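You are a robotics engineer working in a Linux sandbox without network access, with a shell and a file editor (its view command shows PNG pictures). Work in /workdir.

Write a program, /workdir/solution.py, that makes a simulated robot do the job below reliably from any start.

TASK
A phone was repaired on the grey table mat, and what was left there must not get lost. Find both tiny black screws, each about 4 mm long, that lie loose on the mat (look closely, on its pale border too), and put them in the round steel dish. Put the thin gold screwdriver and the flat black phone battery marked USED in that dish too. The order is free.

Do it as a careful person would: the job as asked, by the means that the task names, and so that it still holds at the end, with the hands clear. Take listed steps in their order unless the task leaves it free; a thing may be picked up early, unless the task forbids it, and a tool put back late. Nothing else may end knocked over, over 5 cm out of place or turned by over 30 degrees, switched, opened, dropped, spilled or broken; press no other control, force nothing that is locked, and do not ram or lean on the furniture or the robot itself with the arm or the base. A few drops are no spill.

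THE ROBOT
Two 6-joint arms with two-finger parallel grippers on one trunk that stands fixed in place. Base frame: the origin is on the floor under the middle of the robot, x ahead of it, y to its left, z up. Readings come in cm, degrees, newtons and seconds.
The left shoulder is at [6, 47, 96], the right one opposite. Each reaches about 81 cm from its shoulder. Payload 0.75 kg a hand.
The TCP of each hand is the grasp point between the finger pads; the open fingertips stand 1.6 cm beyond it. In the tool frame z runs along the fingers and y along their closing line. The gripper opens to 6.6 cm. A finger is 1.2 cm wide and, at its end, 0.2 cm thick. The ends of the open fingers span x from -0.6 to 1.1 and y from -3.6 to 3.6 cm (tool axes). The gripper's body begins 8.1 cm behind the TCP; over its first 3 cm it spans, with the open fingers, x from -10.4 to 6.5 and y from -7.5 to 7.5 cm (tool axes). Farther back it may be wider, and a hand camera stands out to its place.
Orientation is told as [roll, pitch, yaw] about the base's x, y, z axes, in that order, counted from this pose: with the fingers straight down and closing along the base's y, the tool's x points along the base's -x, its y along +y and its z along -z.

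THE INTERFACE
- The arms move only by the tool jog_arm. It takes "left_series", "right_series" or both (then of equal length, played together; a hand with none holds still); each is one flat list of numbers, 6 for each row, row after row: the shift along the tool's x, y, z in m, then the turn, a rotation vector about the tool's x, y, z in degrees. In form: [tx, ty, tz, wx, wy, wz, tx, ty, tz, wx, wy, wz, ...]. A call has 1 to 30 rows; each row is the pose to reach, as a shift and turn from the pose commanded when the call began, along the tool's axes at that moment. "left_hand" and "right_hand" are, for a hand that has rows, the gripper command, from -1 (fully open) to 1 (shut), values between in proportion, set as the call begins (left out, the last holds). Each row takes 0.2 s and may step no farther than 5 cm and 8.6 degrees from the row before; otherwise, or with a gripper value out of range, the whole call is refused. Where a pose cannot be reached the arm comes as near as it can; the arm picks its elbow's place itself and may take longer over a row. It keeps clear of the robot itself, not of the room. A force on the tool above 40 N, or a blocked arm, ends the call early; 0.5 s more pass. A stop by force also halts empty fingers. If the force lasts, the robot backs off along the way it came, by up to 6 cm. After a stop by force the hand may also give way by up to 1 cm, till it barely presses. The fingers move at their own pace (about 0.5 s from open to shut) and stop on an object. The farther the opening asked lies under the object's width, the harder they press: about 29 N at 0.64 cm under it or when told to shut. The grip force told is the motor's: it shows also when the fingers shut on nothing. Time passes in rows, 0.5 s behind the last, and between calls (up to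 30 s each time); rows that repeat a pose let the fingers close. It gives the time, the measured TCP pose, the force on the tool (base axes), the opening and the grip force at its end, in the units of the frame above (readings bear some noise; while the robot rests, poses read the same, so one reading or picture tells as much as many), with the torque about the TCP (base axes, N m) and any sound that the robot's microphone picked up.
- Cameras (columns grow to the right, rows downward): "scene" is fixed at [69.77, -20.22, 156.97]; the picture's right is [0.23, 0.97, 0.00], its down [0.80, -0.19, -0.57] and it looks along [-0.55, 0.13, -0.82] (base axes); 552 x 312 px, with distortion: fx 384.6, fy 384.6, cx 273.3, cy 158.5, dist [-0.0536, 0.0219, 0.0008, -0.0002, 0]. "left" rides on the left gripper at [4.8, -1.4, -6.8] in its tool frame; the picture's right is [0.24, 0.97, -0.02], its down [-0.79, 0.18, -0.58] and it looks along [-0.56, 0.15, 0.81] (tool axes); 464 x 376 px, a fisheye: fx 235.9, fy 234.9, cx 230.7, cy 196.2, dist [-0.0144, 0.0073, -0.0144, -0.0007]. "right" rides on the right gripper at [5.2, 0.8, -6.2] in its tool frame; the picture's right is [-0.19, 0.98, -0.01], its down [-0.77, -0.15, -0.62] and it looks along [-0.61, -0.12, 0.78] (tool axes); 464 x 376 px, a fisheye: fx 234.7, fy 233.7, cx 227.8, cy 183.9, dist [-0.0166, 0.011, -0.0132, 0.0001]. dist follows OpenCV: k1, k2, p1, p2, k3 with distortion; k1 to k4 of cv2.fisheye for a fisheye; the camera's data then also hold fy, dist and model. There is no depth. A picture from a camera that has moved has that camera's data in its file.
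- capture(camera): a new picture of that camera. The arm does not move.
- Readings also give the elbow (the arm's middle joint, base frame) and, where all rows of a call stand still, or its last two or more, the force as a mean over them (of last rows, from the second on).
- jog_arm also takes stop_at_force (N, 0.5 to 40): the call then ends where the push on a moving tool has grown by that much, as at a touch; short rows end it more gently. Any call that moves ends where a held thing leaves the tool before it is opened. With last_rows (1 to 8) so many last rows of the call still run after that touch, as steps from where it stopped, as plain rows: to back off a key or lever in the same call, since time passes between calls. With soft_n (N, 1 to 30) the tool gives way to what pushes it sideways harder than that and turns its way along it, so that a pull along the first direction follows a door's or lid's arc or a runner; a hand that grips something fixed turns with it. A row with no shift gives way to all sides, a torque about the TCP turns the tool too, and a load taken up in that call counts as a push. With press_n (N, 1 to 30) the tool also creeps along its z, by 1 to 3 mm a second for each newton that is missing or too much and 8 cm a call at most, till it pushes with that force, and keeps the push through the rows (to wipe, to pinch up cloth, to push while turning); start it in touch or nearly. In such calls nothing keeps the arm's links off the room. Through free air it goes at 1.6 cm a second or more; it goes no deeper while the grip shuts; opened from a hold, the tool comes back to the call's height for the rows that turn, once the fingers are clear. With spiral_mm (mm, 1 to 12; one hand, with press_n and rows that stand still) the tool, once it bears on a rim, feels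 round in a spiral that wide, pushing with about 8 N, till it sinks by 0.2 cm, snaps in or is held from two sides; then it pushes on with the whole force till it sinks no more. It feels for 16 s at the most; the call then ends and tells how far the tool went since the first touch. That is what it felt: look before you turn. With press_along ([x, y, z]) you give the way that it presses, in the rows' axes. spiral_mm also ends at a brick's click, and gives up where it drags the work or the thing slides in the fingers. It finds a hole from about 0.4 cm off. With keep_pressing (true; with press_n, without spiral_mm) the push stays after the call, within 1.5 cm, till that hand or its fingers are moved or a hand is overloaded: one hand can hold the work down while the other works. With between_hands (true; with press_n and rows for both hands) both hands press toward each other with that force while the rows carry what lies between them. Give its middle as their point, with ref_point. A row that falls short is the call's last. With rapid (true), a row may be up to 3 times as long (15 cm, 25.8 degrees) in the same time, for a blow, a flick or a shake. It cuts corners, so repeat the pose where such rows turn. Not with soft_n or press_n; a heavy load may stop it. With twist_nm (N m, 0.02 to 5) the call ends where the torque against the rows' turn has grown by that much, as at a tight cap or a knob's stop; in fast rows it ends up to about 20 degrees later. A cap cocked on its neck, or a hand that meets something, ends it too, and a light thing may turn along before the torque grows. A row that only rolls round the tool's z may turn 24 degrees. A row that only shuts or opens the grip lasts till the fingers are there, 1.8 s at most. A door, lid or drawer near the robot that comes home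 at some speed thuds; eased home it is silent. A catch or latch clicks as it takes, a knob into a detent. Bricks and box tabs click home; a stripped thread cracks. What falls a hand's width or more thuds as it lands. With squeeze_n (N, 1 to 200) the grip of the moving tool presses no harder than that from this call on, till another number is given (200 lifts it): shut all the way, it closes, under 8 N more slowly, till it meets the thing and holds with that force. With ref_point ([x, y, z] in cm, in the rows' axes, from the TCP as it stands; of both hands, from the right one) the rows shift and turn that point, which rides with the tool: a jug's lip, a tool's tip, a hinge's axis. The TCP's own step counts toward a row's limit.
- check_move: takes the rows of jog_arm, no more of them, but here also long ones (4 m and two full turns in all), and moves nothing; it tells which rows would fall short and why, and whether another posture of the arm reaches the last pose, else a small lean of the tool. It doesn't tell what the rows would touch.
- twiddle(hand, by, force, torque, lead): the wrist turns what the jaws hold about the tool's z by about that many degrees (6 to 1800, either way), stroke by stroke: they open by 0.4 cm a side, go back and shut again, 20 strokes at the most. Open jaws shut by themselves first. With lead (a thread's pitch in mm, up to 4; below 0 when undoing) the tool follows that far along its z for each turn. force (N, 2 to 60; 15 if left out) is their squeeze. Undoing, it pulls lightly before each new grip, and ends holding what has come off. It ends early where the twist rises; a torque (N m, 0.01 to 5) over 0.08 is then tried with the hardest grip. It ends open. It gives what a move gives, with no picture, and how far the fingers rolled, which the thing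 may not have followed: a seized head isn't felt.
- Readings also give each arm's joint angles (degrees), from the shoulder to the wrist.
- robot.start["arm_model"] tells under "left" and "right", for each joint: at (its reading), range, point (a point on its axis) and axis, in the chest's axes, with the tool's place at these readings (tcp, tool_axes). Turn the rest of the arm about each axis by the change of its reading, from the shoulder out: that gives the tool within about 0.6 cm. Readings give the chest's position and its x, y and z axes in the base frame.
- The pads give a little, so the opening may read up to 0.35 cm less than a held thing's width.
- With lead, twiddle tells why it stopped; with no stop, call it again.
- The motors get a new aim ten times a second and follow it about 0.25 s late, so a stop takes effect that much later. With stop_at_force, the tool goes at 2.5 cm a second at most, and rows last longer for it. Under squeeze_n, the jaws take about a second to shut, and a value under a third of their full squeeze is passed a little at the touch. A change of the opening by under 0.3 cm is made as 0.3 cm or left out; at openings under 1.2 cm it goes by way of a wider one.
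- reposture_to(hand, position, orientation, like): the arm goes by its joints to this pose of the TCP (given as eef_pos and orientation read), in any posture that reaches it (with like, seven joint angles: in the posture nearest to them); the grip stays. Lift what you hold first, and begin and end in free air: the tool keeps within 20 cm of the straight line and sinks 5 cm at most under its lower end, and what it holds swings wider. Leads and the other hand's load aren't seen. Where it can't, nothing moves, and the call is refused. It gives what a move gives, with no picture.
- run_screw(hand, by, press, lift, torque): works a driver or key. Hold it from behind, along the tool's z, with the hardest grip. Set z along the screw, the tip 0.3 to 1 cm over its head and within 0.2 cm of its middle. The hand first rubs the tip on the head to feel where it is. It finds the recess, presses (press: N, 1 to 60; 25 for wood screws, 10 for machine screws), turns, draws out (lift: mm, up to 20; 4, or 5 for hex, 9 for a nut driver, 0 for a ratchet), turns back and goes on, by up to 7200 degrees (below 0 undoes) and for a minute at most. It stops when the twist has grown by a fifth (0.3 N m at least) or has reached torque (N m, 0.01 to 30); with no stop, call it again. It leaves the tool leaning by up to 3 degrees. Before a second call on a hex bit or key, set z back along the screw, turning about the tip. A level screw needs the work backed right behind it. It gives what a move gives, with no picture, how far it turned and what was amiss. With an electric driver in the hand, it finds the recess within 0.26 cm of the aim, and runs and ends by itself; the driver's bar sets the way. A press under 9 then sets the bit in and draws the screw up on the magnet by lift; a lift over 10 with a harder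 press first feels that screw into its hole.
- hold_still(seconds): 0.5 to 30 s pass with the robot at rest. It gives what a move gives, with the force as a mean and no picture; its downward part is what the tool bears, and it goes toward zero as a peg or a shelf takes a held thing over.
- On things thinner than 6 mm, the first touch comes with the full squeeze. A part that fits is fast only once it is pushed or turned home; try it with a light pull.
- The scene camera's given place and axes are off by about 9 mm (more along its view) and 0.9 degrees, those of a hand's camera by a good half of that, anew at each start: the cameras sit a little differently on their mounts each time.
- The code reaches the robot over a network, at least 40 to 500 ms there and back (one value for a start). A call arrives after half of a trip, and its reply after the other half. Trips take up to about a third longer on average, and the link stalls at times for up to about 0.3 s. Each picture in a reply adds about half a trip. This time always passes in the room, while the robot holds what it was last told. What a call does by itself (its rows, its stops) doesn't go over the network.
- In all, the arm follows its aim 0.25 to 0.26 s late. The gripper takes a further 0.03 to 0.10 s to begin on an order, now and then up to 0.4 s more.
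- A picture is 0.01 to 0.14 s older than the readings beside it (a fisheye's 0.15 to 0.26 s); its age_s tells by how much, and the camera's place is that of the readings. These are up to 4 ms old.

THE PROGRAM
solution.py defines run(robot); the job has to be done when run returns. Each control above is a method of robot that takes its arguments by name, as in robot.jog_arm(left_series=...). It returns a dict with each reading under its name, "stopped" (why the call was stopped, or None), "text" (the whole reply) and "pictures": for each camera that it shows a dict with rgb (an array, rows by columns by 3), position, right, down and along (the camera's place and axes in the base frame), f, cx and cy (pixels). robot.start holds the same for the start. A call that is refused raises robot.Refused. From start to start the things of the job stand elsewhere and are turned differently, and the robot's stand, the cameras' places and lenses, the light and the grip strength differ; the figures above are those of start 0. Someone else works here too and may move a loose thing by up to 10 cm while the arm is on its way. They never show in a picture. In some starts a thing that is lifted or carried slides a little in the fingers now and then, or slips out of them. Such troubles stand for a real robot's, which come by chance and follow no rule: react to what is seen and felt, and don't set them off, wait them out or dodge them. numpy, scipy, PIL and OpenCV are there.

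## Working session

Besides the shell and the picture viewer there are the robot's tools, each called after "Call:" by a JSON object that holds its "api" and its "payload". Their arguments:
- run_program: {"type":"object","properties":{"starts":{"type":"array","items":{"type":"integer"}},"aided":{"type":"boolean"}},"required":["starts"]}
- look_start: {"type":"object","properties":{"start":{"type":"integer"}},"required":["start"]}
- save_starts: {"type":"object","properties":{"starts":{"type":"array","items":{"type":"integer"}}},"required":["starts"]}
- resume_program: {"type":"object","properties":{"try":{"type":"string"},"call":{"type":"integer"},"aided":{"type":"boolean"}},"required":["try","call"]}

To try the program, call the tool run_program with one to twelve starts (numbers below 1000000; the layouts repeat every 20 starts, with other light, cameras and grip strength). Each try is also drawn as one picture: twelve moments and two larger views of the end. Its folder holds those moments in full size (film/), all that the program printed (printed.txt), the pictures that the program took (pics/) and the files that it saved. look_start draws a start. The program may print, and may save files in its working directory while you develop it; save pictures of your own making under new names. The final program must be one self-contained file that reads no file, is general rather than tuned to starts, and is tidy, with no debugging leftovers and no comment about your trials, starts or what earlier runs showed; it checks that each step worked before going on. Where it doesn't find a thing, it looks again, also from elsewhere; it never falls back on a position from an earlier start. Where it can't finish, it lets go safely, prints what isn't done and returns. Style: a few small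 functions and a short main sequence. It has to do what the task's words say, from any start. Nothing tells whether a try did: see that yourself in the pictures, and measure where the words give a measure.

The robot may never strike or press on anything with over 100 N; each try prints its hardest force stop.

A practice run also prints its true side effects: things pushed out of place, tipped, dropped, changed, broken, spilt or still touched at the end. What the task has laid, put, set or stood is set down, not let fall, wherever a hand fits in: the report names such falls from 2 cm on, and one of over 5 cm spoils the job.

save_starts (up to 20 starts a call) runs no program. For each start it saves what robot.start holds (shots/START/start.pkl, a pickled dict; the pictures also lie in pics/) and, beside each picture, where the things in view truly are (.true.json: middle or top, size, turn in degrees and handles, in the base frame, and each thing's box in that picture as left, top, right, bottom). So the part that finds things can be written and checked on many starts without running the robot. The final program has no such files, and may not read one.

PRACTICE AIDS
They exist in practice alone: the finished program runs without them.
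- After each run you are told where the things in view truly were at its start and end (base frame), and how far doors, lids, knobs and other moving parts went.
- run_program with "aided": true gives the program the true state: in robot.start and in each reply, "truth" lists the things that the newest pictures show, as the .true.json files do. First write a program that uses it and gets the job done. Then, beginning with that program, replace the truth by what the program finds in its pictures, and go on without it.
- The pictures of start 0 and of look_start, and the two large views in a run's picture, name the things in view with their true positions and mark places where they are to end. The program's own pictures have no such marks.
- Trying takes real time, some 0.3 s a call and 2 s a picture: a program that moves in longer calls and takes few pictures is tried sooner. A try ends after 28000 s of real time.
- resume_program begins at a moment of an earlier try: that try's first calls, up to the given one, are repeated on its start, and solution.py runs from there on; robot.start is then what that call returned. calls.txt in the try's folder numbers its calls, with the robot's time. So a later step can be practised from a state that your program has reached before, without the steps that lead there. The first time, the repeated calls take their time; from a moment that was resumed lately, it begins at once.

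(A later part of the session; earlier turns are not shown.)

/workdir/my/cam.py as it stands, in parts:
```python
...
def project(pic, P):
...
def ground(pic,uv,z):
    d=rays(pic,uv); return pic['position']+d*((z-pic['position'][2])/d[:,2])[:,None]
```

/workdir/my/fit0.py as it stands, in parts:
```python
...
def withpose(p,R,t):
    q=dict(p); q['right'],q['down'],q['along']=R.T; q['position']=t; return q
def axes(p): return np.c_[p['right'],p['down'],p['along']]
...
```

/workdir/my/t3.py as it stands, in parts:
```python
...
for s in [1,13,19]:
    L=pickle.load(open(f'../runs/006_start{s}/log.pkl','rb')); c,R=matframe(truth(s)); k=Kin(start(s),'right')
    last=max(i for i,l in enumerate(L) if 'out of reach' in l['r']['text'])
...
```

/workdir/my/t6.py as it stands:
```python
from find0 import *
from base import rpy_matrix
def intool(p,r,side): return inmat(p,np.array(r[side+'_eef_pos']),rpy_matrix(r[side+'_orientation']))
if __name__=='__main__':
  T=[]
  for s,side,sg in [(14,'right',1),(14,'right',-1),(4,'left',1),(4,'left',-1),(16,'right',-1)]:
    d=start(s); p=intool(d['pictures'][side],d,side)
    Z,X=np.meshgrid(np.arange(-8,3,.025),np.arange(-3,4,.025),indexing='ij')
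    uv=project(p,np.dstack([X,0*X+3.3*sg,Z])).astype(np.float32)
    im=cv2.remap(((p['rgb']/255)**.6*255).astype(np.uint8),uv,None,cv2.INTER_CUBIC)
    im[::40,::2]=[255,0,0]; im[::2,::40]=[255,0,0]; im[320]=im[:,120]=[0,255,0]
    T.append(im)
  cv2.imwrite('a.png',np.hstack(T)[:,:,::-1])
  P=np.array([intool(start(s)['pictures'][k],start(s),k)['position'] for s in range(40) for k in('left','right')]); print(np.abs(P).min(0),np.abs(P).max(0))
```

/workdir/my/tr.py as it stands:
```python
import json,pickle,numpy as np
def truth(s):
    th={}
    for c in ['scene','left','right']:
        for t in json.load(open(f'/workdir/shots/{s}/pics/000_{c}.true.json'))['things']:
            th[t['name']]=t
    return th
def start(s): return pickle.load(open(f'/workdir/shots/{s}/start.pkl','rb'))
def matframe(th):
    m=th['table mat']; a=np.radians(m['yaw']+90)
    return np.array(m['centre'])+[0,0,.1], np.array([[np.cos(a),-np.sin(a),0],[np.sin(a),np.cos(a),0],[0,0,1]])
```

View /workdir/my/a.png

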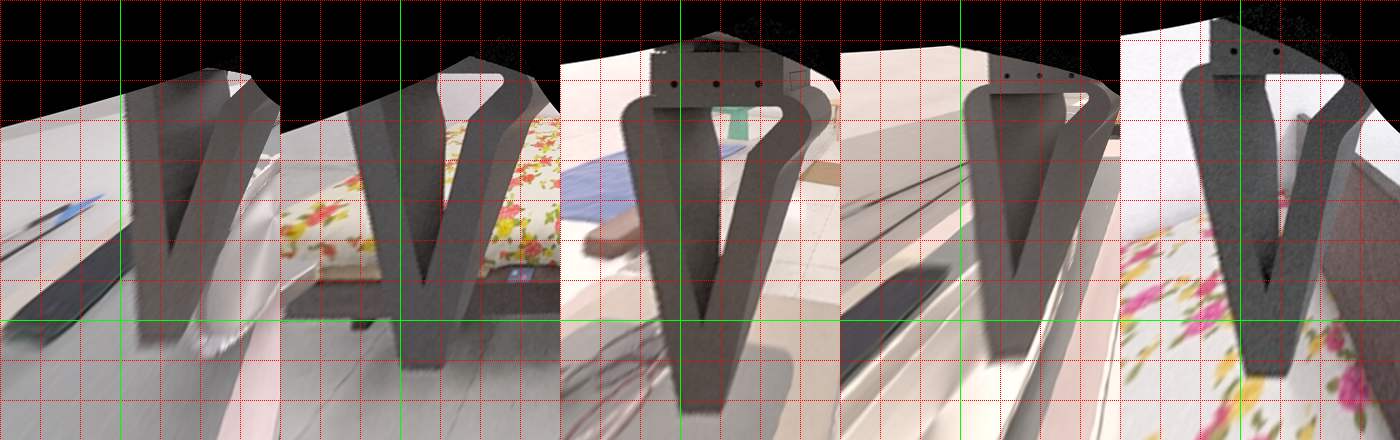

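```bash
cd /workdir/my; cat > t7.py <<'EOF'
from t6 import *
from scipy.optimize import least_squares
np.set_printoptions(suppress=True,linewidth=200)
def edges(m,half=3.3):
    # returns points, tangents (ordered so that the bright side is consistent), ids
    P=[];T=[];I=[]
    for f,sg in enumerate((1,-1)):
        xa,xb,z,sf,ox,oy,sx,sy=m[f*8:f*8+8]
        y=half*sg
        segs=[([xb-sf*5.5,y,z-5.5],[xb-sf*.2,y,z-.2],22),([xb+.12,y,z],[xb+.9,y,z],10),([xa+sx*.15,y+sg*(oy+sy*.15),z-.15],[xa+sx*3,y+sg*(oy+sy*3),z-3],18)]
        for k,(a,b,n) in enumerate(segs):
            a,b=np.array(a),np.array(b); P.append(np.linspace(a,b,n)); T.append(np.tile(sg*(b-a)/np.linalg.norm(b-a),(n,1))); I+= [f*3+k]*n
    return np.vstack(P),np.vstack(T),np.array(I)
def search(p,G,GL,P,T,reach):
    uv=project(p,P); tan=project(p,P+.02*T)-uv; tan/=np.linalg.norm(tan,axis=1,keepdims=True)+1e-9
    n=-np.c_[-tan[:,1],tan[:,0]]; s=np.arange(-reach-1,reach+1.1,.5)
    m=(uv[:,None]+s[None,:,None]*n[:,None]).astype(np.float32)
    gx,gy=[cv2.remap(a,m,None,cv2.INTER_CUBIC) for a in G]
    al=gx*n[:,:1]+gy*n[:,1:]; ac=gx*tan[:,:1]+gy*tan[:,1:]
    gx,gy=[cv2.remap(a,m,None,cv2.INTER_CUBIC) for a in GL]; lin=gx*n[:,:1]+gy*n[:,1:]
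    pk=(al>0.04)&(np.abs(ac)<.35*al)&(lin>=np.roll(lin,1,1))&(lin>np.roll(lin,-1,1)); pk[:,[0,-1]]=False
    sc=pk*np.minimum(al,.2)*np.exp(-.5*(s/reach*1.5)**2)
    j=sc.argmax(1); i=np.where(sc.max(1)>0)[0]; j=j[i]
    a,b,c=lin[i,j-1],lin[i,j],lin[i,j+1]; r=s[j]+.25*(a-c)/(a-2*b+c)
    return i,uv[i]+r[:,None]*n[i],n[i]
at=lambda p,x:withpose(p,Rot.from_rotvec(x[:3],degrees=True).as_matrix()@axes(p),p['position']+x[3:])
PR=np.array([.35]*3+[.3]*3)
def fitone(p,m,half):
    gl=cv2.GaussianBlur(p['rgb'].astype(np.float32).mean(2),(0,0),0.8); g=np.log(gl+20)
    G=[cv2.Sobel(g,cv2.CV_32F,*k)/8 for k in ((1,0),(0,1))]; GL=[cv2.Sobel(gl,cv2.CV_32F,*k)/8 for k in ((1,0),(0,1))]
    P,T,I=edges(m,half); x=np.zeros(6)
    for reach in(30,20,14,10,7,5,3,2):
        i,uv,n=search(at(p,x),G,GL,P,T,reach)
        f=lambda x:((project(at(p,x),P[i])-uv)*n).sum(1)
        r=f(x); J=np.stack([(f(x+d)-r)/.01 for d in np.eye(6)*.01],1); J[np.abs(J).max(1)>500]=0; dx=np.zeros(6)
        for sig in(reach,reach/2,reach/4,reach/4):
            w=1/(1+((r+J@dx)/sig)**2)**2/(2*sig)**2
            dx=-np.linalg.solve(J.T@(J*w[:,None])+np.diag(PR**-2),J.T@(w*r)+x/PR**2)
        x+=dx
    return x,i,uv,n,f(x),J,w
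m=np.array([.9,-.2,1.6,.2,0,.1,.25,.3]*2)
pics=[(intool(start(s)['pictures'][k],start(s),k),3.3) for s in range(40) for k in('left','right')]
for s in (1,13,19):
    pics+=[(intool(l['pic'],l['r'],'right'),l['r']['right_opening']/2) for l in pickle.load(open(f'../runs/006_start{s}/log.pkl','rb')) if l['tag']=='finger'][:1]
for it in range(6):
    H=np.eye(16)*1;b=np.zeros(16);X=[];N=[];RR=[];II=[]
    for p,half in pics:
        x,i,uv,n,r,J,w=fitone(p,m,half); N.append((np.abs(r)<.7).sum())
        if N[-1]<40+4*it: continue
        X.append(x); RR.append(r); II.append(edges(m)[2][i])
        Jm=np.stack([(((project(at(p,x),edges(m+d,half)[0][i])-uv)*n).sum(1)-r)/.001 for d in np.eye(16)*.001],1); Jm[np.abs(Jm).max(1)>2000]=0
        A=np.linalg.inv(J.T@(J*w[:,None])+np.diag(PR**-2)); B=Jm.T@(J*w[:,None])
        H+=Jm.T@(Jm*w[:,None])-B@A@B.T; b+=Jm.T@(w*r)-B@A@(J.T@(w*r)+x/PR**2)
    m=m-np.linalg.solve(H,b)
    print(len(X),np.median(N),m.round(3),np.mean(X,0).round(2),np.std(X,0).round(2))
print(np.sort(N)); RR=np.hstack(RR);II=np.hstack(II); print([np.median(np.abs(RR[II==k])).round(2) for k in range(6)])
EOF
python3 t7.py
```

```text
69 50.0 [ 0.961 -0.148  1.574  0.202  0.     0.003  0.231  0.356  0.937 -0.164  1.624  0.203  0.    -0.001  0.229  0.359] [ 0.01  0.03  0.   -0.03 -0.03  0.01] [0.1  0.12 0.14 0.3  0.29 0.2 ]
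58 51.0 [ 0.99  -0.11   1.566  0.204  0.    -0.039  0.223  0.378  0.951 -0.132  1.641  0.208  0.    -0.038  0.216  0.393] [ 0.    0.    0.01 -0.01 -0.03  0.01] [0.11 0.12 0.14 0.3  0.28 0.23]
57 54.0 [ 0.996 -0.088  1.581  0.206  0.    -0.055  0.219  0.388  0.964 -0.098  1.635  0.212  0.    -0.047  0.209  0.41 ] [-0.   -0.01  0.   -0.01 -0.02  0.01] [0.13 0.12 0.14 0.33 0.28 0.25]
50 56.0 [ 1.003 -0.06   1.605  0.206  0.    -0.059  0.218  0.392  0.977 -0.063  1.624  0.215  0.    -0.026  0.207  0.413] [-0.01 -0.01  0.01 -0.02 -0.04  0.  ] [0.15 0.12 0.16 0.31 0.29 0.25]
47 58.0 [ 1.008 -0.045  1.622  0.204  0.    -0.062  0.22   0.388  0.98  -0.038  1.622  0.216  0.     0.006  0.206  0.414] [-0.01  0.   -0.02 -0.01 -0.03  0.  ] [0.14 0.12 0.19 0.32 0.29 0.25]
41 59.0 [ 1.01  -0.036  1.634  0.201  0.    -0.057  0.219  0.388  0.977 -0.04   1.648  0.217  0.     0.005  0.204  0.418] [-0.01  0.01 -0.01 -0.   -0.06 -0.01] [0.13 0.13 0.2  0.32 0.29 0.25]
[19 22 27 30 30 30 30 30 33 35 35 36 36 37 38 38 39 40 43 43 43 45 48 50 50 51 52 52 52 53 53 55 56 56 56 57 57 57 58 59 59 59 60 60 61 61 61 62 63 63 63 63 63 63 63 63 64 64 64 65 65 65 66 66 67 67
 67 67 68 68 70 72 72 72 72 73 73 74 75 76 77 79 80]
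[np.float64(0.27), np.float64(0.1), np.float64(0.12), np.float64(0.22), np.float64(0.11), np.float64(0.09)]
```

```bash
cd /workdir/my; sed -i 's/^m=np.array(.*/m=np.array([1.0,-.04,1.63,.21,0,-.02,.212,.4]*2)/; s/^for it in range(6)/if __name__!="__main__": raise ImportError\nfor it in range(6)/' t7.py; cat > t8.py <<'EOF'
src=open('t7.py').read().split('if __name__')[0]; exec(src)
A=np.full((len(pics),100),np.nan); T=[]
for k,(p,half) in enumerate(pics):
    x,i,uv,n,r,J,w=fitone(p,m,half)
    if (np.abs(r)<.7).sum()>60: A[k,i]=r
    if k in(8,29,82):
        im=cv2.resize(((p['rgb']/255)**.6*255).astype(np.uint8),None,fx=2,fy=2,interpolation=cv2.INTER_CUBIC)
        for u in project(at(p,x),edges(m,half)[0]): cv2.circle(im,tuple(np.round(u*2+.5).astype(int).tolist()),1,(255,0,0),-1)
        T.append(im[220:,180:780])
print(np.nanmedian(A,0).round(1).reshape(2,-1)); print((~np.isnan(A)).sum(0).reshape(2,-1))
cv2.imwrite('a.png',np.hstack(T[:2])[:,:,::-1])
EOF
python3 t8.py
```

```text
[[ 0.1  0.2  0.2  0.3  0.3  0.2  0.2  0.2  0.2  0.1  0.1  0.1  0.2  0.2  0.1  0.1  0.2  0.4  0.2  0.1 -0.  -0.2 -0.1 -0.1 -0.1 -0.  -0.  -0.  -0.  -0.  -0.   0.   0.4  0.2  0.1  0.   0.  -0.   0.
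   0.   0.  -0.  -0.   0.  -0.   0.   0.   0.   0.   0. ]
 [-0.1 -0.  -0.  -0.   0.1  0.1  0.   0.   0.   0.2  0.4  0.3  0.3  0.2  0.3  0.2  0.2  0.2  0.2  0.1  0.  -0.2 -0.1 -0.1 -0.1 -0.1 -0.1 -0.1 -0.  -0.  -0.  -0.1  0.3  0.1  0.  -0.  -0.   0.  -0.
  -0.  -0.  -0.  -0.   0.   0.  -0.   0.   0.   0.   0. ]]
[[22 20 20 20 19 18 17 19 22 22 22 25 32 33 31 30 36 34 36 33 34 36 36 33 37 36 37 37 38 37 37 31 25 38 36 38 35 37 37 36 36 36 36 37 36 37 37 36 36 36]
 [22 21 22 21 22 21 20 20 22 22 21 26 26 27 26 29 28 34 31 30 32 34 34 34 32 33 32 32 32 33 33 30 20 30 32 32 30 31 31 28 30 32 31 35 31 30 35 35 36 34]]
```

View /workdir/my/a.png

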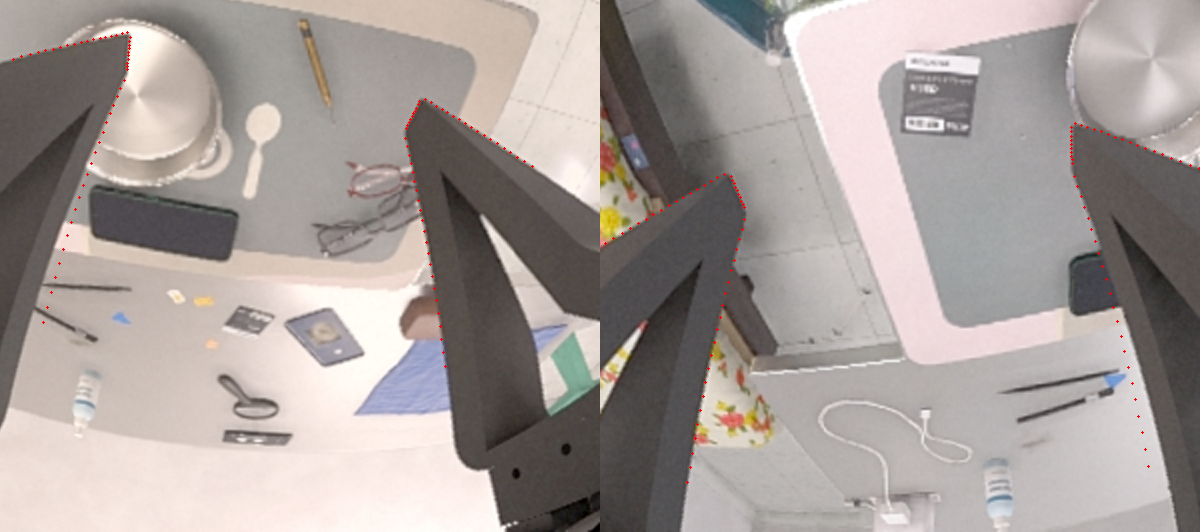

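```bash
cd /workdir/my; sed -i 's/^PR=.*/PR=np.array([1.]*3+[.4]*3)/; s/for reach in(30,20,14,10,7,5,3,2)/for reach in(40,30,24,20,14,10,7,5,3,2)/; s/\*\*2\/(2\*sig)\*\*2/**2\/(sig)**2/; s/for sig in(reach,reach\/2,reach\/4,reach\/4)/for sig in(reach,reach\/1.5,reach\/2)/' t7.py; python3 t7.py | tail -4
```

```text
81 78.0 [ 0.918 -0.18   1.792  0.16   0.    -0.113  0.276  0.24   1.022 -0.048  1.636  0.169  0.    -0.145  0.26   0.278] [-0.09  0.    0.06  0.01 -0.1  -0.01] [1.55 0.63 0.44 0.37 0.44 0.55]
[52 55 64 64 65 66 67 67 68 68 68 69 69 70 70 70 71 71 72 72 73 73 73 74 74 74 74 74 75 75 76 76 76 76 76 76 77 77 77 78 78 78 78 78 78 78 80 80 80 80 81 82 82 82 83 83 84 84 85 85 85 85 86 86 86 86
 86 87 87 88 88 88 88 90 90 90 91 91 92 94 95 95 97]
[np.float64(0.17), np.float64(0.14), np.float64(0.1), np.float64(0.17), np.float64(0.13), np.float64(0.11)]
```

```bash
cd /workdir/my; sed -i 's/^PR=.*/PR=np.array([.4]*3+[.3]*3)/; s/\[xb-sf\*5.5,y,z-5.5\],\[xb-sf\*.2,y,z-.2\]/[xb-sf*5.5,y+sg*ox*5.5,z-5.5],[xb-sf*.2,y+sg*ox*.2,z-.2]/; s/y=half\*sg/y=(half+m[16])*sg/; s/np.eye(16)/np.eye(17)/g; s/np.zeros(16)/np.zeros(17)/; s/^m=np.array(.*/m=np.array([1.0,-.04,1.63,.2,0.06,0,.212,.4]*2+[0])/; s/\[:1\]$/[:2]/; s/range(6):$/range(8):/' t7.py; python3 t7.py | tail -5
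```

```text
85 84.0 [ 1.039  0.1    1.303  0.361  0.101  0.204  0.203  0.431  1.071  0.175  1.211  0.358  0.097  0.263  0.201  0.43  -0.149] [ 0.02 -0.   -0.    0.   -0.08 -0.  ] [0.2  0.22 0.25 0.39 0.34 0.48]
83 84.0 [ 1.036  0.097  1.312  0.361  0.101  0.205  0.202  0.431  1.063  0.163  1.232  0.358  0.097  0.262  0.201  0.43  -0.143] [ 0.02 -0.01 -0.    0.   -0.07 -0.  ] [0.21 0.22 0.25 0.4  0.34 0.48]
[ 50  67  67  69  71  72  73  74  75  76  76  76  76  76  77  77  77  77  77  78  78  78  79  79  79  80  80  80  81  81  81  81  81  82  82  82  83  83  83  84  84  84  84  84  85  85  85  85  85
  85  85  85  86  86  86  86  87  87  87  88  88  88  89  90  90  91  91  91  91  92  92  93  93  94  94  94  94  94  95  95  96  96  97  98  99 100]
[np.float64(0.08), np.float64(0.1), np.float64(0.09), np.float64(0.1), np.float64(0.11), np.float64(0.1)]
```

```bash
cd /workdir/my; sed -i 's/y=(half+m\[16\])\*sg/y=half*sg/; s/=m\[f\*8:f\*8+8\]/=m[:8]/; s/^m=np.array(.*/m=np.array([.87,-.08,1.63,.36,0.1,0.2,.2,.43]*2+[0])/; s/range(8):$/range(4):/; s/^PR=.*/PR=np.array([.35]*3+[.35]*3)/' t7.py; cat >> t7.py <<'EOF'
for s in (1,13,19):
    for l in [l for l in pickle.load(open(f'../runs/006_start{s}/log.pkl','rb')) if l['tag'] in('finger','calib')][-7:-2]:
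        p=intool(l['pic'],l['r'],'right')
        x,i,uv,n,r,J,w=fitone(p,m,l['r']['right_opening']/2); q=at(p,x)
        print(s,l['r']['right_opening'],(np.abs(r)<.7).sum(),x.round(2),(([.4,0,1.6]-q['position'])@axes(q)).round(2))
EOF
python3 t7.py | tail -19
```

```text
86 84.0 [ 0.856 -0.115  1.658  0.355  0.097  0.218  0.202  0.429  0.87  -0.08   1.63   0.36   0.1    0.2    0.2    0.43   0.   ] [-0.05 -0.   -0.06  0.   -0.07 -0.  ] [0.19 0.18 0.23 0.43 0.34 0.53]
[ 64  67  68  72  73  74  74  75  75  76  76  76  77  78  78  79  79  79  79  80  80  80  80  80  80  80  80  81  81  81  81  81  82  82  82  82  82  82  83  83  83  83  84  84  84  84  86  86  86
  86  87  87  87  87  89  89  89  90  90  90  90  90  90  90  90  91  91  92  92  92  92  92  92  93  93  93  94  94  95  97  97  97  97  97 100 100]
[np.float64(0.09), np.float64(0.09), np.float64(0.09), np.float64(0.11), np.float64(0.1), np.float64(0.11)]
1 6.6 89 [ 0.29  0.4  -0.33  0.1   0.4  -0.24] [-0.55  0.   10.01]
1 6.6 79 [ 0.17  0.28 -0.22  0.08  0.4  -0.23] [-0.56  0.01  9.99]
1 6.6 79 [ 0.23  0.29 -0.19  0.07  0.4  -0.25] [-0.55 -0.01 10.02]
1 3.3 92 [ 0.3   0.35 -0.34  0.13  0.35 -0.22] [-0.55  0.01  9.99]
1 1.7 98 [ 0.26  0.37 -0.32  0.03  0.36 -0.09] [-0.53  0.02  9.84]
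13 6.61 94 [-0.14 -0.15 -0.25 -0.12  0.01 -0.19] [-0.85 -1.33  9.73]
13 6.61 77 [-0.15 -0.17 -0.24 -0.13  0.09 -0.24] [-0.85 -1.33  9.74]
13 6.61 80 [-0.17 -0.18 -0.16 -0.15  0.05 -0.2 ] [-0.85 -1.33  9.72]
13 3.31 97 [-0.14 -0.1  -0.13 -0.15  0.05 -0.22] [-0.85 -1.33  9.74]
13 1.71 97 [-0.13 -0.08 -0.16 -0.18  0.06 -0.15] [-0.83 -1.3   9.65]
19 6.6 88 [-0.05 -0.13 -0.18  0.18 -0.23  0.06] [-0.35 -0.38  9.17]
19 6.6 76 [-0.06 -0.02 -0.15  0.11 -0.23  0.01] [-0.34 -0.39  9.19]
19 6.6 73 [-0.16 -0.08 -0.05  0.11 -0.25  0.01] [-0.35 -0.38  9.17]
19 3.3 95 [-0.15  0.02 -0.1   0.13 -0.24  0.06] [-0.34 -0.38  9.17]
19 1.7 92 [-0.21  0.02 -0.09  0.1  -0.26  0.12] [-0.33 -0.36  9.09]
```

```bash
cd /workdir
mkdir -p src; cat > src/a_geometry.py <<'EOF'
"""Put two tiny screws, a used battery and a screwdriver from a table mat into a steel dish.

The print on the mat tells where each picture was truly taken, and the outline of the fingers tells
where they truly stand before their camera. So all work is done in the mat's frame: cm and degrees,
origin in the middle of its top, x across it, y along it, z up. Poses are 4 x 4 matrices.
"""
from collections import namedtuple
from itertools import product

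import cv2
import numpy as np
from numpy.linalg import inv, norm
from scipy import fft, ndimage
from scipy.spatial.transform import Rotation

TABLE_HEIGHTS = (77.0, 72.0, 82.0)      # first guesses only; the height is measured
MAT, PANEL = (19.5, 29.7), (14.25, 24.7)  # half sizes of the mat and of its grey panel
FULL_OPENING = 6.6


# ---------------------------------------------------------------- geometry

def pose(position=(0, 0, 0), axes=np.eye(3)):
    matrix = np.eye(4)
    matrix[:3, :3], matrix[:3, 3] = axes, position
    return matrix


def turn(axes, degrees):
    return pose(axes=Rotation.from_euler(axes, degrees, degrees=True).as_matrix())


def nudge(change):
    """The pose for six numbers: a shift and a rotation vector."""
    return pose(change[:3], cv2.Rodrigues(np.radians(change[3:]))[0])


def twist(matrix):
    """The six numbers of a pose, as nudge takes them."""
    return np.r_[matrix[:3, 3], Rotation.from_matrix(matrix[:3, :3]).as_rotvec(degrees=True)]


def lying(place, height=0.0):
    """The pose of something level at (x, y, yaw)."""
    return nudge([place[0], place[1], height, 0, 0, place[2]])


def raised(matrix, height):
    return pose([0, 0, height]) @ matrix


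def moved(matrix, points):
    return np.asarray(points) @ matrix[:3, :3].T + matrix[:3, 3]


def edges(corners, step):
    """Short pieces (n x 2 x 3) along a line of corners; seen by a camera, the paler side is on their right."""
    corners = np.asarray(corners, float)
    run = np.r_[0, np.cumsum(norm(np.diff(corners, axis=0), axis=1))]
    at = np.arange(step / 2, run[-1] - 0.02, step)[:, None] + [0, 0.02]
    return np.dstack([np.interp(at, run, column) for column in corners.T])


def oval(x, y, half_x, half_y, z=0.0, step=0.4):
    angle = np.radians(np.arange(0, 361, 2))
    return edges(np.c_[x + half_x * np.cos(angle), y + half_y * np.sin(angle), z + 0 * angle], step)


def oblong(half_x, half_y, radius, z=0.0, step=0.4):
    angle = np.radians(np.arange(0.5, 361))
    rays = np.c_[np.cos(angle), np.sin(angle)]
    return edges(np.c_[np.sign(rays) * [half_x - radius, half_y - radius] + radius * rays, z + 0 * angle], step)


def mat_print():
    """Edges of the mat's print: the grey panel and, on it, a plate, a spoon and a fork's handle."""
    bowl = oval(-2.88, 5.66, 2.16, -1.62)
    handles = [edges([[2.9 + 1.6 * side, y - side * half, 0], [2.9 - 1.6 * side, y - side * half, 0]], 0.4)
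               for y, half in ((5.69, 0.6), (-6.96, 0.55)) for side in (1, -1)]
    return np.vstack([oblong(*PANEL, 2.3), oval(1.03, -0.5, 3.66, -3.68), bowl[bowl[:, 0, 0] < -1.2], *handles])


def finger_edges(opening):
    """The outline of both fingers as their camera sees it, in the fingertips' frame."""
    lines = [([[-2.44, 0.53, -5.5], [-0.54, 0.015, -0.15]], 0.25), ([[-0.41, 0, 0], [0.44, 0, 0]], 0.085),
             ([[0.5, 0.25, -0.08], [1.09, 1.505, -3.0]], 0.18)]
    return np.vstack([edges((np.add(ends, [0, opening / 2, 0]) * [1, side, 1])[::-side], step)
                      for ends, step in lines for side in (1, -1)])


def finger_hulls(opening):
    """Points round each of the two fingers (2 x n x 3), in the fingertips' frame."""
    one = [[x, opening / 2 + y, -up] for up in np.arange(0, 6.1, 0.5)
           for x in (-0.5 - 0.36 * up, 0.5 + 0.2 * up + 0.45 * max(up - 3.5, 0)) for y in (0, 0.22 + 0.43 * up)]
    return np.array([one, np.multiply(one, [1, -1, 1])])


PRINT = mat_print()
DOWN = turn("y", 180)            # fingers straight down
TIPS = pose([0.37, 0, 1.66])     # the middle between the fingers' ends, from the TCP


class Grid:
    """A raster of square cells on a level plane; rows run along x."""

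    def __init__(self, low, high, cell):
        self.low, self.cell = np.array(low, float), cell
        self.xy = np.dstack(np.meshgrid(*(np.arange(a, b, cell) for a, b in zip(low, high)), indexing="ij"))
        self.shape = self.xy.shape[:2]

    def points(self, z):
        return np.dstack([self.xy, np.full(self.shape, z)])

    def peak(self, values):
        at = np.unravel_index(np.argmax(values), self.shape)
        return values[at], self.xy[at]


EOF
cat > src/b_views.py <<'EOF'
# ---------------------------------------------------------------- pictures

def blurred(image, sigma):
    return cv2.GaussianBlur(image.astype(np.float32), (0, 0), sigma)


def slopes(image):
    return np.dstack([cv2.Sobel(image, cv2.CV_32F, *order) / 8 for order in ((1, 0), (0, 1))])


def sample(image, pixels, outside=0.0, how=cv2.INTER_LINEAR):
    return cv2.remap(image, pixels.astype(np.float32), None, how, borderValue=(outside,) * 4)


class View:
    """A picture with its lens and the pose of its camera."""

    def __init__(self, picture):
        self.lens = picture
        self.rgb = np.asarray(picture["rgb"], np.float32)
        self.grey = blurred(self.rgb @ [0.5, 0.25, 0.25], 0.8)
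        axes = np.c_[picture["right"], picture["down"], picture["along"]]
        self.told = self.pose = pose(picture["position"], Rotation.from_matrix(axes).as_matrix())
        self.clear = np.ones(self.grey.shape, np.float32)    # 0 where the hand or the lens mount hides the room

    def image_of(self, points):
        """Pixels of points in the camera's own frame; far outside the picture where the lens doesn't reach."""
        x, y, z = np.moveaxis(points, -1, 0)
        k, off_axis = self.lens["dist"], np.hypot(x, y) + 1e-9
        angle = np.arctan2(off_axis, z)
        if self.lens["model"] == "fisheye":
            radius, limit = angle * np.polyval([k[3], k[2], k[1], k[0], 1], angle ** 2), 1.4
        else:
            radius, limit = np.tan(angle) * np.polyval([k[4], k[1], k[0], 1], np.tan(angle) ** 2), 0.95
        scale = np.where(angle < limit, radius, 4.0) / off_axis
        return np.stack([self.lens["cx"] + self.lens["f"] * x * scale,
                         self.lens["cy"] + self.lens["fy"] * y * scale], axis=-1)

    def pixels(self, points):
        return self.image_of(moved(inv(self.pose), points))

    def from_above(self, image, grid, z):
        """An image of this view laid onto a grid at height z; NaN where it isn't seen."""
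        pixels = self.pixels(grid.points(z))
        flat = sample(image, pixels, np.nan)
        flat[sample(self.clear, pixels) < 0.99] = np.nan
        return flat

    def cover(self, solids, margin):
        """Mask of the pixels that convex solids hide."""
        mask = np.zeros(self.grey.shape, np.uint8)
        for points in solids:
            cv2.fillConvexPoly(mask, cv2.convexHull(np.round(self.pixels(points)).astype(np.int32)), 1)
        return cv2.dilate(mask, np.ones((2 * margin + 1,) * 2, np.uint8)) > 0


def nearest_edges(view, pieces, reach, sided):
    """Look across each piece (in pixels) for a parallel edge. Gives the normals, the distances and which were found."""
    along = pieces[:, 1] - pieces[:, 0]
    along /= norm(along, axis=1, keepdims=True) + 1e-9
    normal = along[:, ::-1] * [-1, 1]
    offsets = np.arange(-np.ceil(reach) - 1, np.ceil(reach) + 1.1, 0.5)
    pixels = pieces[:, :1] + offsets[:, None] * normal[:, None]
    slope = sample(slopes(view.grey), pixels, how=cv2.INTER_CUBIC)
    across, aslant = np.einsum("nok,nk->no", slope, normal), np.einsum("nok,nk->no", slope, along)
    across = across if sided else np.abs(across)
    contrast = across / (sample(view.grey, pixels) + 20) * (sample(view.clear, pixels) > 0.99)
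    before, here, after = across[:, :-2], across[:, 1:-1], across[:, 2:]
    crest = ((contrast > 0.03) & (np.abs(aslant) < 0.35 * across))[:, 1:-1] & (here >= before) & (here > after)
    merit = crest * (np.minimum(contrast, 0.15) * np.exp(-(offsets / reach) ** 2))[:, 1:-1]
    best = np.arange(len(pieces)), merit.argmax(axis=1)
    fine = (before - after)[best] / np.minimum((before - 2 * here + after)[best], -1e-6) / 4
    return normal, offsets[best[1] + 1] + fine, merit[best] > 0


Fit = namedtuple("Fit", "values covariance matched")


def fit_edges(view, outline, prior, covariance, sided=True, first=None):
    """Refine the values for which outline(values), edges in the camera's frame, lies on the picture's edges."""
    values, firmness = np.array(prior if first is None else first, float), inv(covariance)
    reach = None
    for _ in range(10):
        pieces = view.image_of(outline(values))
        shifts = np.dstack([(view.image_of(outline(values + step)[:, 0]) - pieces[:, 0]) / 0.01
                            for step in 0.01 * np.eye(len(values))])
        inside = sample(view.clear, pieces[:, :1])[:, 0] > 0
        if not inside.any():
            return Fit(np.array(prior, float), covariance, inside)
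        if reach is None:
            doubt = np.sqrt(np.einsum("nki,ij,nkj->n", shifts[inside], covariance, shifts[inside]))
            reach = np.clip(1.5 * np.median(doubt), 4, 35)
        normal, gap, found = nearest_edges(view, pieces, reach, sided)
        effect, step = np.einsum("nk,nki->ni", normal, shifts) * inside[:, None], np.zeros(len(values))
        for scale in (reach, reach / 2, reach / 3):
            weight = found * inside / (scale * (1 + ((gap - effect @ step) / scale) ** 2)) ** 2
            total = effect.T * weight @ effect + firmness
            step = np.linalg.solve(total, effect.T @ (weight * gap) - firmness @ (values - prior))
        values, reach = values + step, max(0.7 * reach, 2)
    return Fit(values, inv(total), found & inside & (np.abs(gap - effect @ step) < 0.8))


def edge_field(view, grid, z, order):
    """Directions of a view's edges on a grid, as complex numbers; order 2 forgets which side is the paler one."""
    flat = view.from_above(np.log(view.grey + 20), grid, z)
    slope = np.nan_to_num(slopes(flat)) @ [1j, 1]
    return np.minimum(np.abs(slope) / 0.1, 1) * np.exp(1j * order * np.angle(slope))


def match_outlines(field, grid, outlines, order):
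    """For each outline, a map of how well it agrees with an edge field when centred on each cell."""
    size = [fft.next_fast_len(n + int(np.abs(outlines[0]).max() / grid.cell) + 8) for n in grid.shape]
    spectrum = fft.fft2(ndimage.gaussian_filter(field, 1.0), size)
    for outline in outlines:
        stencil = np.zeros(size, complex)
        normals = np.angle((outline[:, 1, :2] - outline[:, 0, :2]) @ [-1j, 1])
        np.add.at(stencil, tuple(np.round(outline[:, 0, :2] / grid.cell).astype(int).T), np.exp(1j * order * normals))
        yield fft.ifft2(spectrum * fft.fft2(stencil).conj()).real[:grid.shape[0], :grid.shape[1]] / len(outline)


def guess_mats(view, height):
    """The few likeliest poses of the mat (base frame) in one view."""
    grid, yaws = Grid((-10, -130), (130, 130), 0.6), range(0, 180, 3)
    maps = match_outlines(edge_field(view, grid, height, 1), grid,
                          [moved(turn("z", yaw), oblong(*PANEL, 2.3)) for yaw in yaws], 1)
    peaks = sorted(((*grid.peak(scores), yaw) for scores, yaw in zip(maps, yaws)), key=lambda peak: -peak[0])
    chosen = []
    for _, xy, yaw in peaks:
        if len(chosen) < 3 and all(norm(xy - other) > 8 for other, _ in chosen):
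            chosen.append((xy, yaw))
    return [lying([*xy, yaw + flip], height) for xy, yaw in chosen for flip in (0, 180)]


def find_mat(views):
    """The mat's pose in the base frame, on which the views agree best, or None."""
    doubt = np.diag([2.0, 2.0, 2.0, 2.0, 2.0, 4.0]) ** 2
    for height in TABLE_HEIGHTS:
        rated = []
        for guess in (guess for view in views for guess in guess_mats(view, height)):
            fits = [fit_edges(view, lambda x, view=view: moved(inv(view.told) @ guess @ nudge(x), PRINT),
                              np.zeros(6), doubt) for view in views]
            support = [max(fit.matched.sum() - 50, 1e-3) for fit in fits]
            change = np.average([fit.values for fit in fits], axis=0, weights=support)
            rated.append((sum(support), guess @ lying(change[[0, 1, 5]], change[2])))
        support, mat = max(rated, key=lambda entry: entry[0])
        if support > 110:
            return mat
    return None


EOF
cat > my/t10.py <<'EOF'
exec(open('../src/a_geometry.py').read()+open('../src/b_views.py').read().replace("        if support > 110","        print([int(r[0]) for r in sorted(rated,key=lambda r:-r[0]) if r[1] is mat or norm(twist(inv(mat)@r[1]))>15][:3],end=' ')\n        if support > 110"))
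import tr,time
np.set_printoptions(suppress=True,linewidth=200)
for s in range(40):
    c,R=tr.matframe(tr.truth(s%20)); t=time.time()
    m=find_mat([View(p) for p in tr.start(s)['pictures'].values()])
    print(s,None if m is None else twist(inv(pose(c,R))@m)[[0,1,2,5]].round(1),end='\n' if s%2 else ' | ')
print(time.time()-t)
EOF
cd my; python3 t10.py
```

```text
[782, 462, 461] 0 [-0.2 -0.7 -1.   0.4] | [803, 577, 577] 1 [ 0.7  0.   0.7 -0. ]
[755, 504, 451] 2 [-0.7 -0.5 -0.6  0.8] | [856, 654, 612] 3 [ 0.3 -0.2  0.4 -1.8]
[575, 435, 435] 4 [ 1.  -0.1 -0.  -0.7] | [710, 589, 587] 5 [ 0.1  0.1  0.8 -1. ]
[617, 541, 541] 6 [ 0.3 -0.4 -0.5 -0.1] | [612, 429, 427] 7 [-0.5  0.1  0.6 -2.8]
[702, 544, 436] 8 [-0.5  0.1  0.8  0.1] | [694, 493, 491] 9 [-0.  -0.5  0.2 -0.1]
[694, 526, 524] 10 [ 0.5  0.7 -0.2  0.6] | [650, 450, 449] 11 [-1.   0.3 -1.1  0.4]
[527, 433, 433] 12 [-0.3  0.1  0.9  0.8] | [763, 559, 557] 13 [-1.3  0.2 -0.2  0.5]
[535, 391, 178] 14 [ 0.1 -0.8  0.   0.4] | [544, 316, 313] 15 [-1.4  0.2 -0.9 -0.1]
[566, 410, 409] 16 [-0.5 -0.2 -0.9  0.1] | [709, 476, 222] 17 [-1.4  0.1  0.3  0.3]
[630, 483, 483] 18 [-1.6  0.3 -0.9  2.2] | [567, 384, 303] 19 [-0.7 -0.8  0.2  0.8]
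[604, 408, 407] 20 [-0.1 -0.9  0.4 -0.4] | [706, 511, 307] 21 [ 1.   0.2  1.4 -0.3]
[722, 511, 510] 22 [-1.2  0.2 -0.4  0.8] | [680, 462, 426] 23 [ 0.7 -1.   0.5 -1.3]
[814, 572, 330] 24 [ 0.1 -0.3  0.9 -0.5] | [690, 570, 568] 25 [-0.3  0.5  0.2 -1. ]
[612, 536, 535] 26 [-0.1 -0.5 -0.  -0.2] | [629, 422, 275] 27 [-0.5 -0.5  0.1 -2.4]
[744, 561, 504] 28 [-0.2 -0.1  1.3  0.2] | [742, 484, 448] 29 [ 0.3 -0.8 -0.2  0.1]
[647, 464, 464] 30 [ 0.1  0.2  0.3 -0.1] | [166, 142, 115] 31 [-40.5  35.3   0.2  -4.4]
[460, 341, 340] 32 [-0.9  0.6 -0.4  1.3] | [846, 676, 676] 33 [-1.8 -1.   1.1  0.6]
[573, 286, 110] 34 [ 0.3 -0.8  1.2  0.5] | [594, 411, 411] 35 [-1.4  0.8 -0.   0.4]
[490, 347, 347] 36 [-0.6  0.4  1.4  0. ] | [510, 361, 204] 37 [-0.6 -0.5 -0.3  0.3]
[680, 506, 482] 38 [-1.4  1.1 -0.1  2.7] | [812, 653, 587] 39 [ 0.1  0.1 -0.1  0.3]
1.3719391822814941
```

```bash
cd /workdir; python3 - <<'EOF'
s=open('src/b_views.py').read()
a=s.index('def guess_mats'); 
s=s[:a]+'''def guess_mats(views, height):
    """The likeliest poses of the mat (base frame): by each view alone, and by all together."""
    grid, yaws = Grid((-10, -130), (130, 130), 0.7), range(0, 360, 4)
    outlines = [moved(turn("z", yaw), PRINT) for yaw in yaws]
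    fields = [edge_field(view, grid, height, 1) for view in views]
    for field in [*fields, ndimage.gaussian_filter(sum(fields), 1.2)]:
        peaks = [(*grid.peak(scores), yaw) for scores, yaw in zip(match_outlines(field, grid, outlines, 1), yaws)]
        for _ in range(3):
            _, xy, yaw = max(peaks, key=lambda peak: peak[0])
            peaks = [(score * (norm(other - xy) > 8), other, angle) for score, other, angle in peaks]
            yield from (lying([*xy, yaw + flip], height) for flip in (0, 180))


def find_mat(views):
    """The mat's pose in the base frame, on which the views agree best, or None."""
    doubt = np.diag([2.0, 2.0, 2.0, 2.0, 2.0, 4.0]) ** 2
    for height in TABLE_HEIGHTS:
        rated = []
        for guess in guess_mats(views, height):
            fits = [fit_edges(view, lambda x: moved(inv(view.told) @ guess @ nudge(x), PRINT), np.zeros(6), doubt)
                    for view in views]
            support = [max(fit.matched.sum() - 50, 1e-3) for fit in fits]
            change = np.average([fit.values for fit in fits], axis=0, weights=support)
            rated.append((sum(support), guess @ lying(change[[0, 1, 5]], change[2])))
        support, mat = max(rated, key=lambda entry: entry[0])
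        if support > 230:
            return mat
    return None


'''
open('src/b_views.py','w').write(s)
EOF
cd my; sed -i 's/support > 110/support > 230/g; s/\[:3\],end/[:2],end/; s/if s%2 else/if s%4==3 else/' t10.py; python3 t10.py
```

```text
[782, 462] 0 [-0.2 -0.7 -1.   0.4] | [803, 577] 1 [ 0.7  0.   0.7 -0. ] | [759, 504] 2 [-0.7 -0.5 -0.5  0.8] | [856, 654] 3 [ 0.3 -0.2  0.4 -1.8]
[575, 436] 4 [ 1.  -0.1 -0.  -0.7] | [710, 586] 5 [ 0.1  0.1  0.8 -1. ] | [617, 541] 6 [ 0.3 -0.4 -0.5 -0.1] | [612, 429] 7 [-0.5  0.1  0.6 -2.8]
[702, 547] 8 [-0.5  0.1  0.8  0.1] | [694, 491] 9 [-0.  -0.5  0.2 -0.1] | [694, 526] 10 [ 0.5  0.7 -0.2  0.6] | [650, 450] 11 [-1.   0.3 -1.1  0.5]
[528, 433] 12 [-0.3  0.1  0.9  0.8] | [763, 559] 13 [-1.3  0.2 -0.2  0.5] | [535, 390] 14 [ 0.1 -0.8  0.   0.4] | [543, 317] 15 [-1.4  0.1 -0.9 -0.1]
[566, 410] 16 [-0.5 -0.2 -0.9  0.1] | [709, 476] 17 [-1.4  0.1  0.3  0.3] | [630, 484] 18 [-1.6  0.3 -0.9  2.2] | [565, 383] 19 [-0.7 -0.8  0.2  0.8]
[604, 407] 20 [-0.1 -0.9  0.4 -0.4] | [706, 511] 21 [ 1.   0.2  1.4 -0.3] | [721, 510] 22 [-1.2  0.2 -0.4  0.8] | [680, 463] 23 [ 0.7 -1.   0.5 -1.3]
[814, 571] 24 [ 0.1 -0.3  0.9 -0.5] | [691, 570] 25 [-0.3  0.4  0.2 -1. ] | [612, 536] 26 [-0.1 -0.5 -0.  -0.2] | [628, 424] 27 [-0.5 -0.5  0.1 -2.4]
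[744, 562] 28 [-0.2 -0.1  1.3  0.2] | [742, 533] 29 [ 0.3 -0.8 -0.2  0.1] | [647, 464] 30 [ 0.1  0.2  0.3 -0.1] | [570, 391] 31 [-0.5 -0.2  0.1 -0. ]
[459, 341] 32 [-0.9  0.6 -0.4  1.3] | [846, 677] 33 [-1.8 -1.   1.1  0.6] | [573, 389] 34 [ 0.3 -0.8  1.2  0.5] | [594, 411] 35 [-1.4  0.8 -0.   0.4]
[490, 347] 36 [-0.6  0.4  1.4  0. ] | [615, 362] 37 [-1.1  0.8  0.2  0.9] | [681, 484] 38 [-1.4  1.1 -0.1  2.7] | [812, 653] 39 [ 0.1  0.1 -0.1  0.3]
1.8829660415649414
```

```bash
cd /workdir/my; python3 -c "
from tr import *; from cam import *
# robot's base plate: top front edge, seen in two scene pictures
p=start(4)['pictures']['scene']; q=start(5)['pictures']['scene']
for z in (85,87,89):
    print(z,ground(p,[[68,124],[400,163]],z).round(1).tolist(),ground(q,[[190,312],[440,103]],z).round(1).tolist())
print(ground(p,[[72,142]],85).round(1),ground(p,[[72,142]],83).round(1))
"
```

```text
85 [[22.3, -56.0, 85.0], [16.5, 21.5, 85.0]] [[19.5, 27.1, 85.0], [12.3, -50.0, 85.0]]
87 [[24.8, -53.3, 87.0], [19.3, 21.3, 87.0]] [[18.6, 27.5, 87.0], [11.7, -47.4, 87.0]]
89 [[27.4, -50.6, 89.0], [22.0, 21.2, 89.0]] [[17.8, 27.8, 89.0], [11.0, -44.8, 89.0]]
[[ 28.5 -50.   85. ]] [[ 26.2 -52.5  83. ]]
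```

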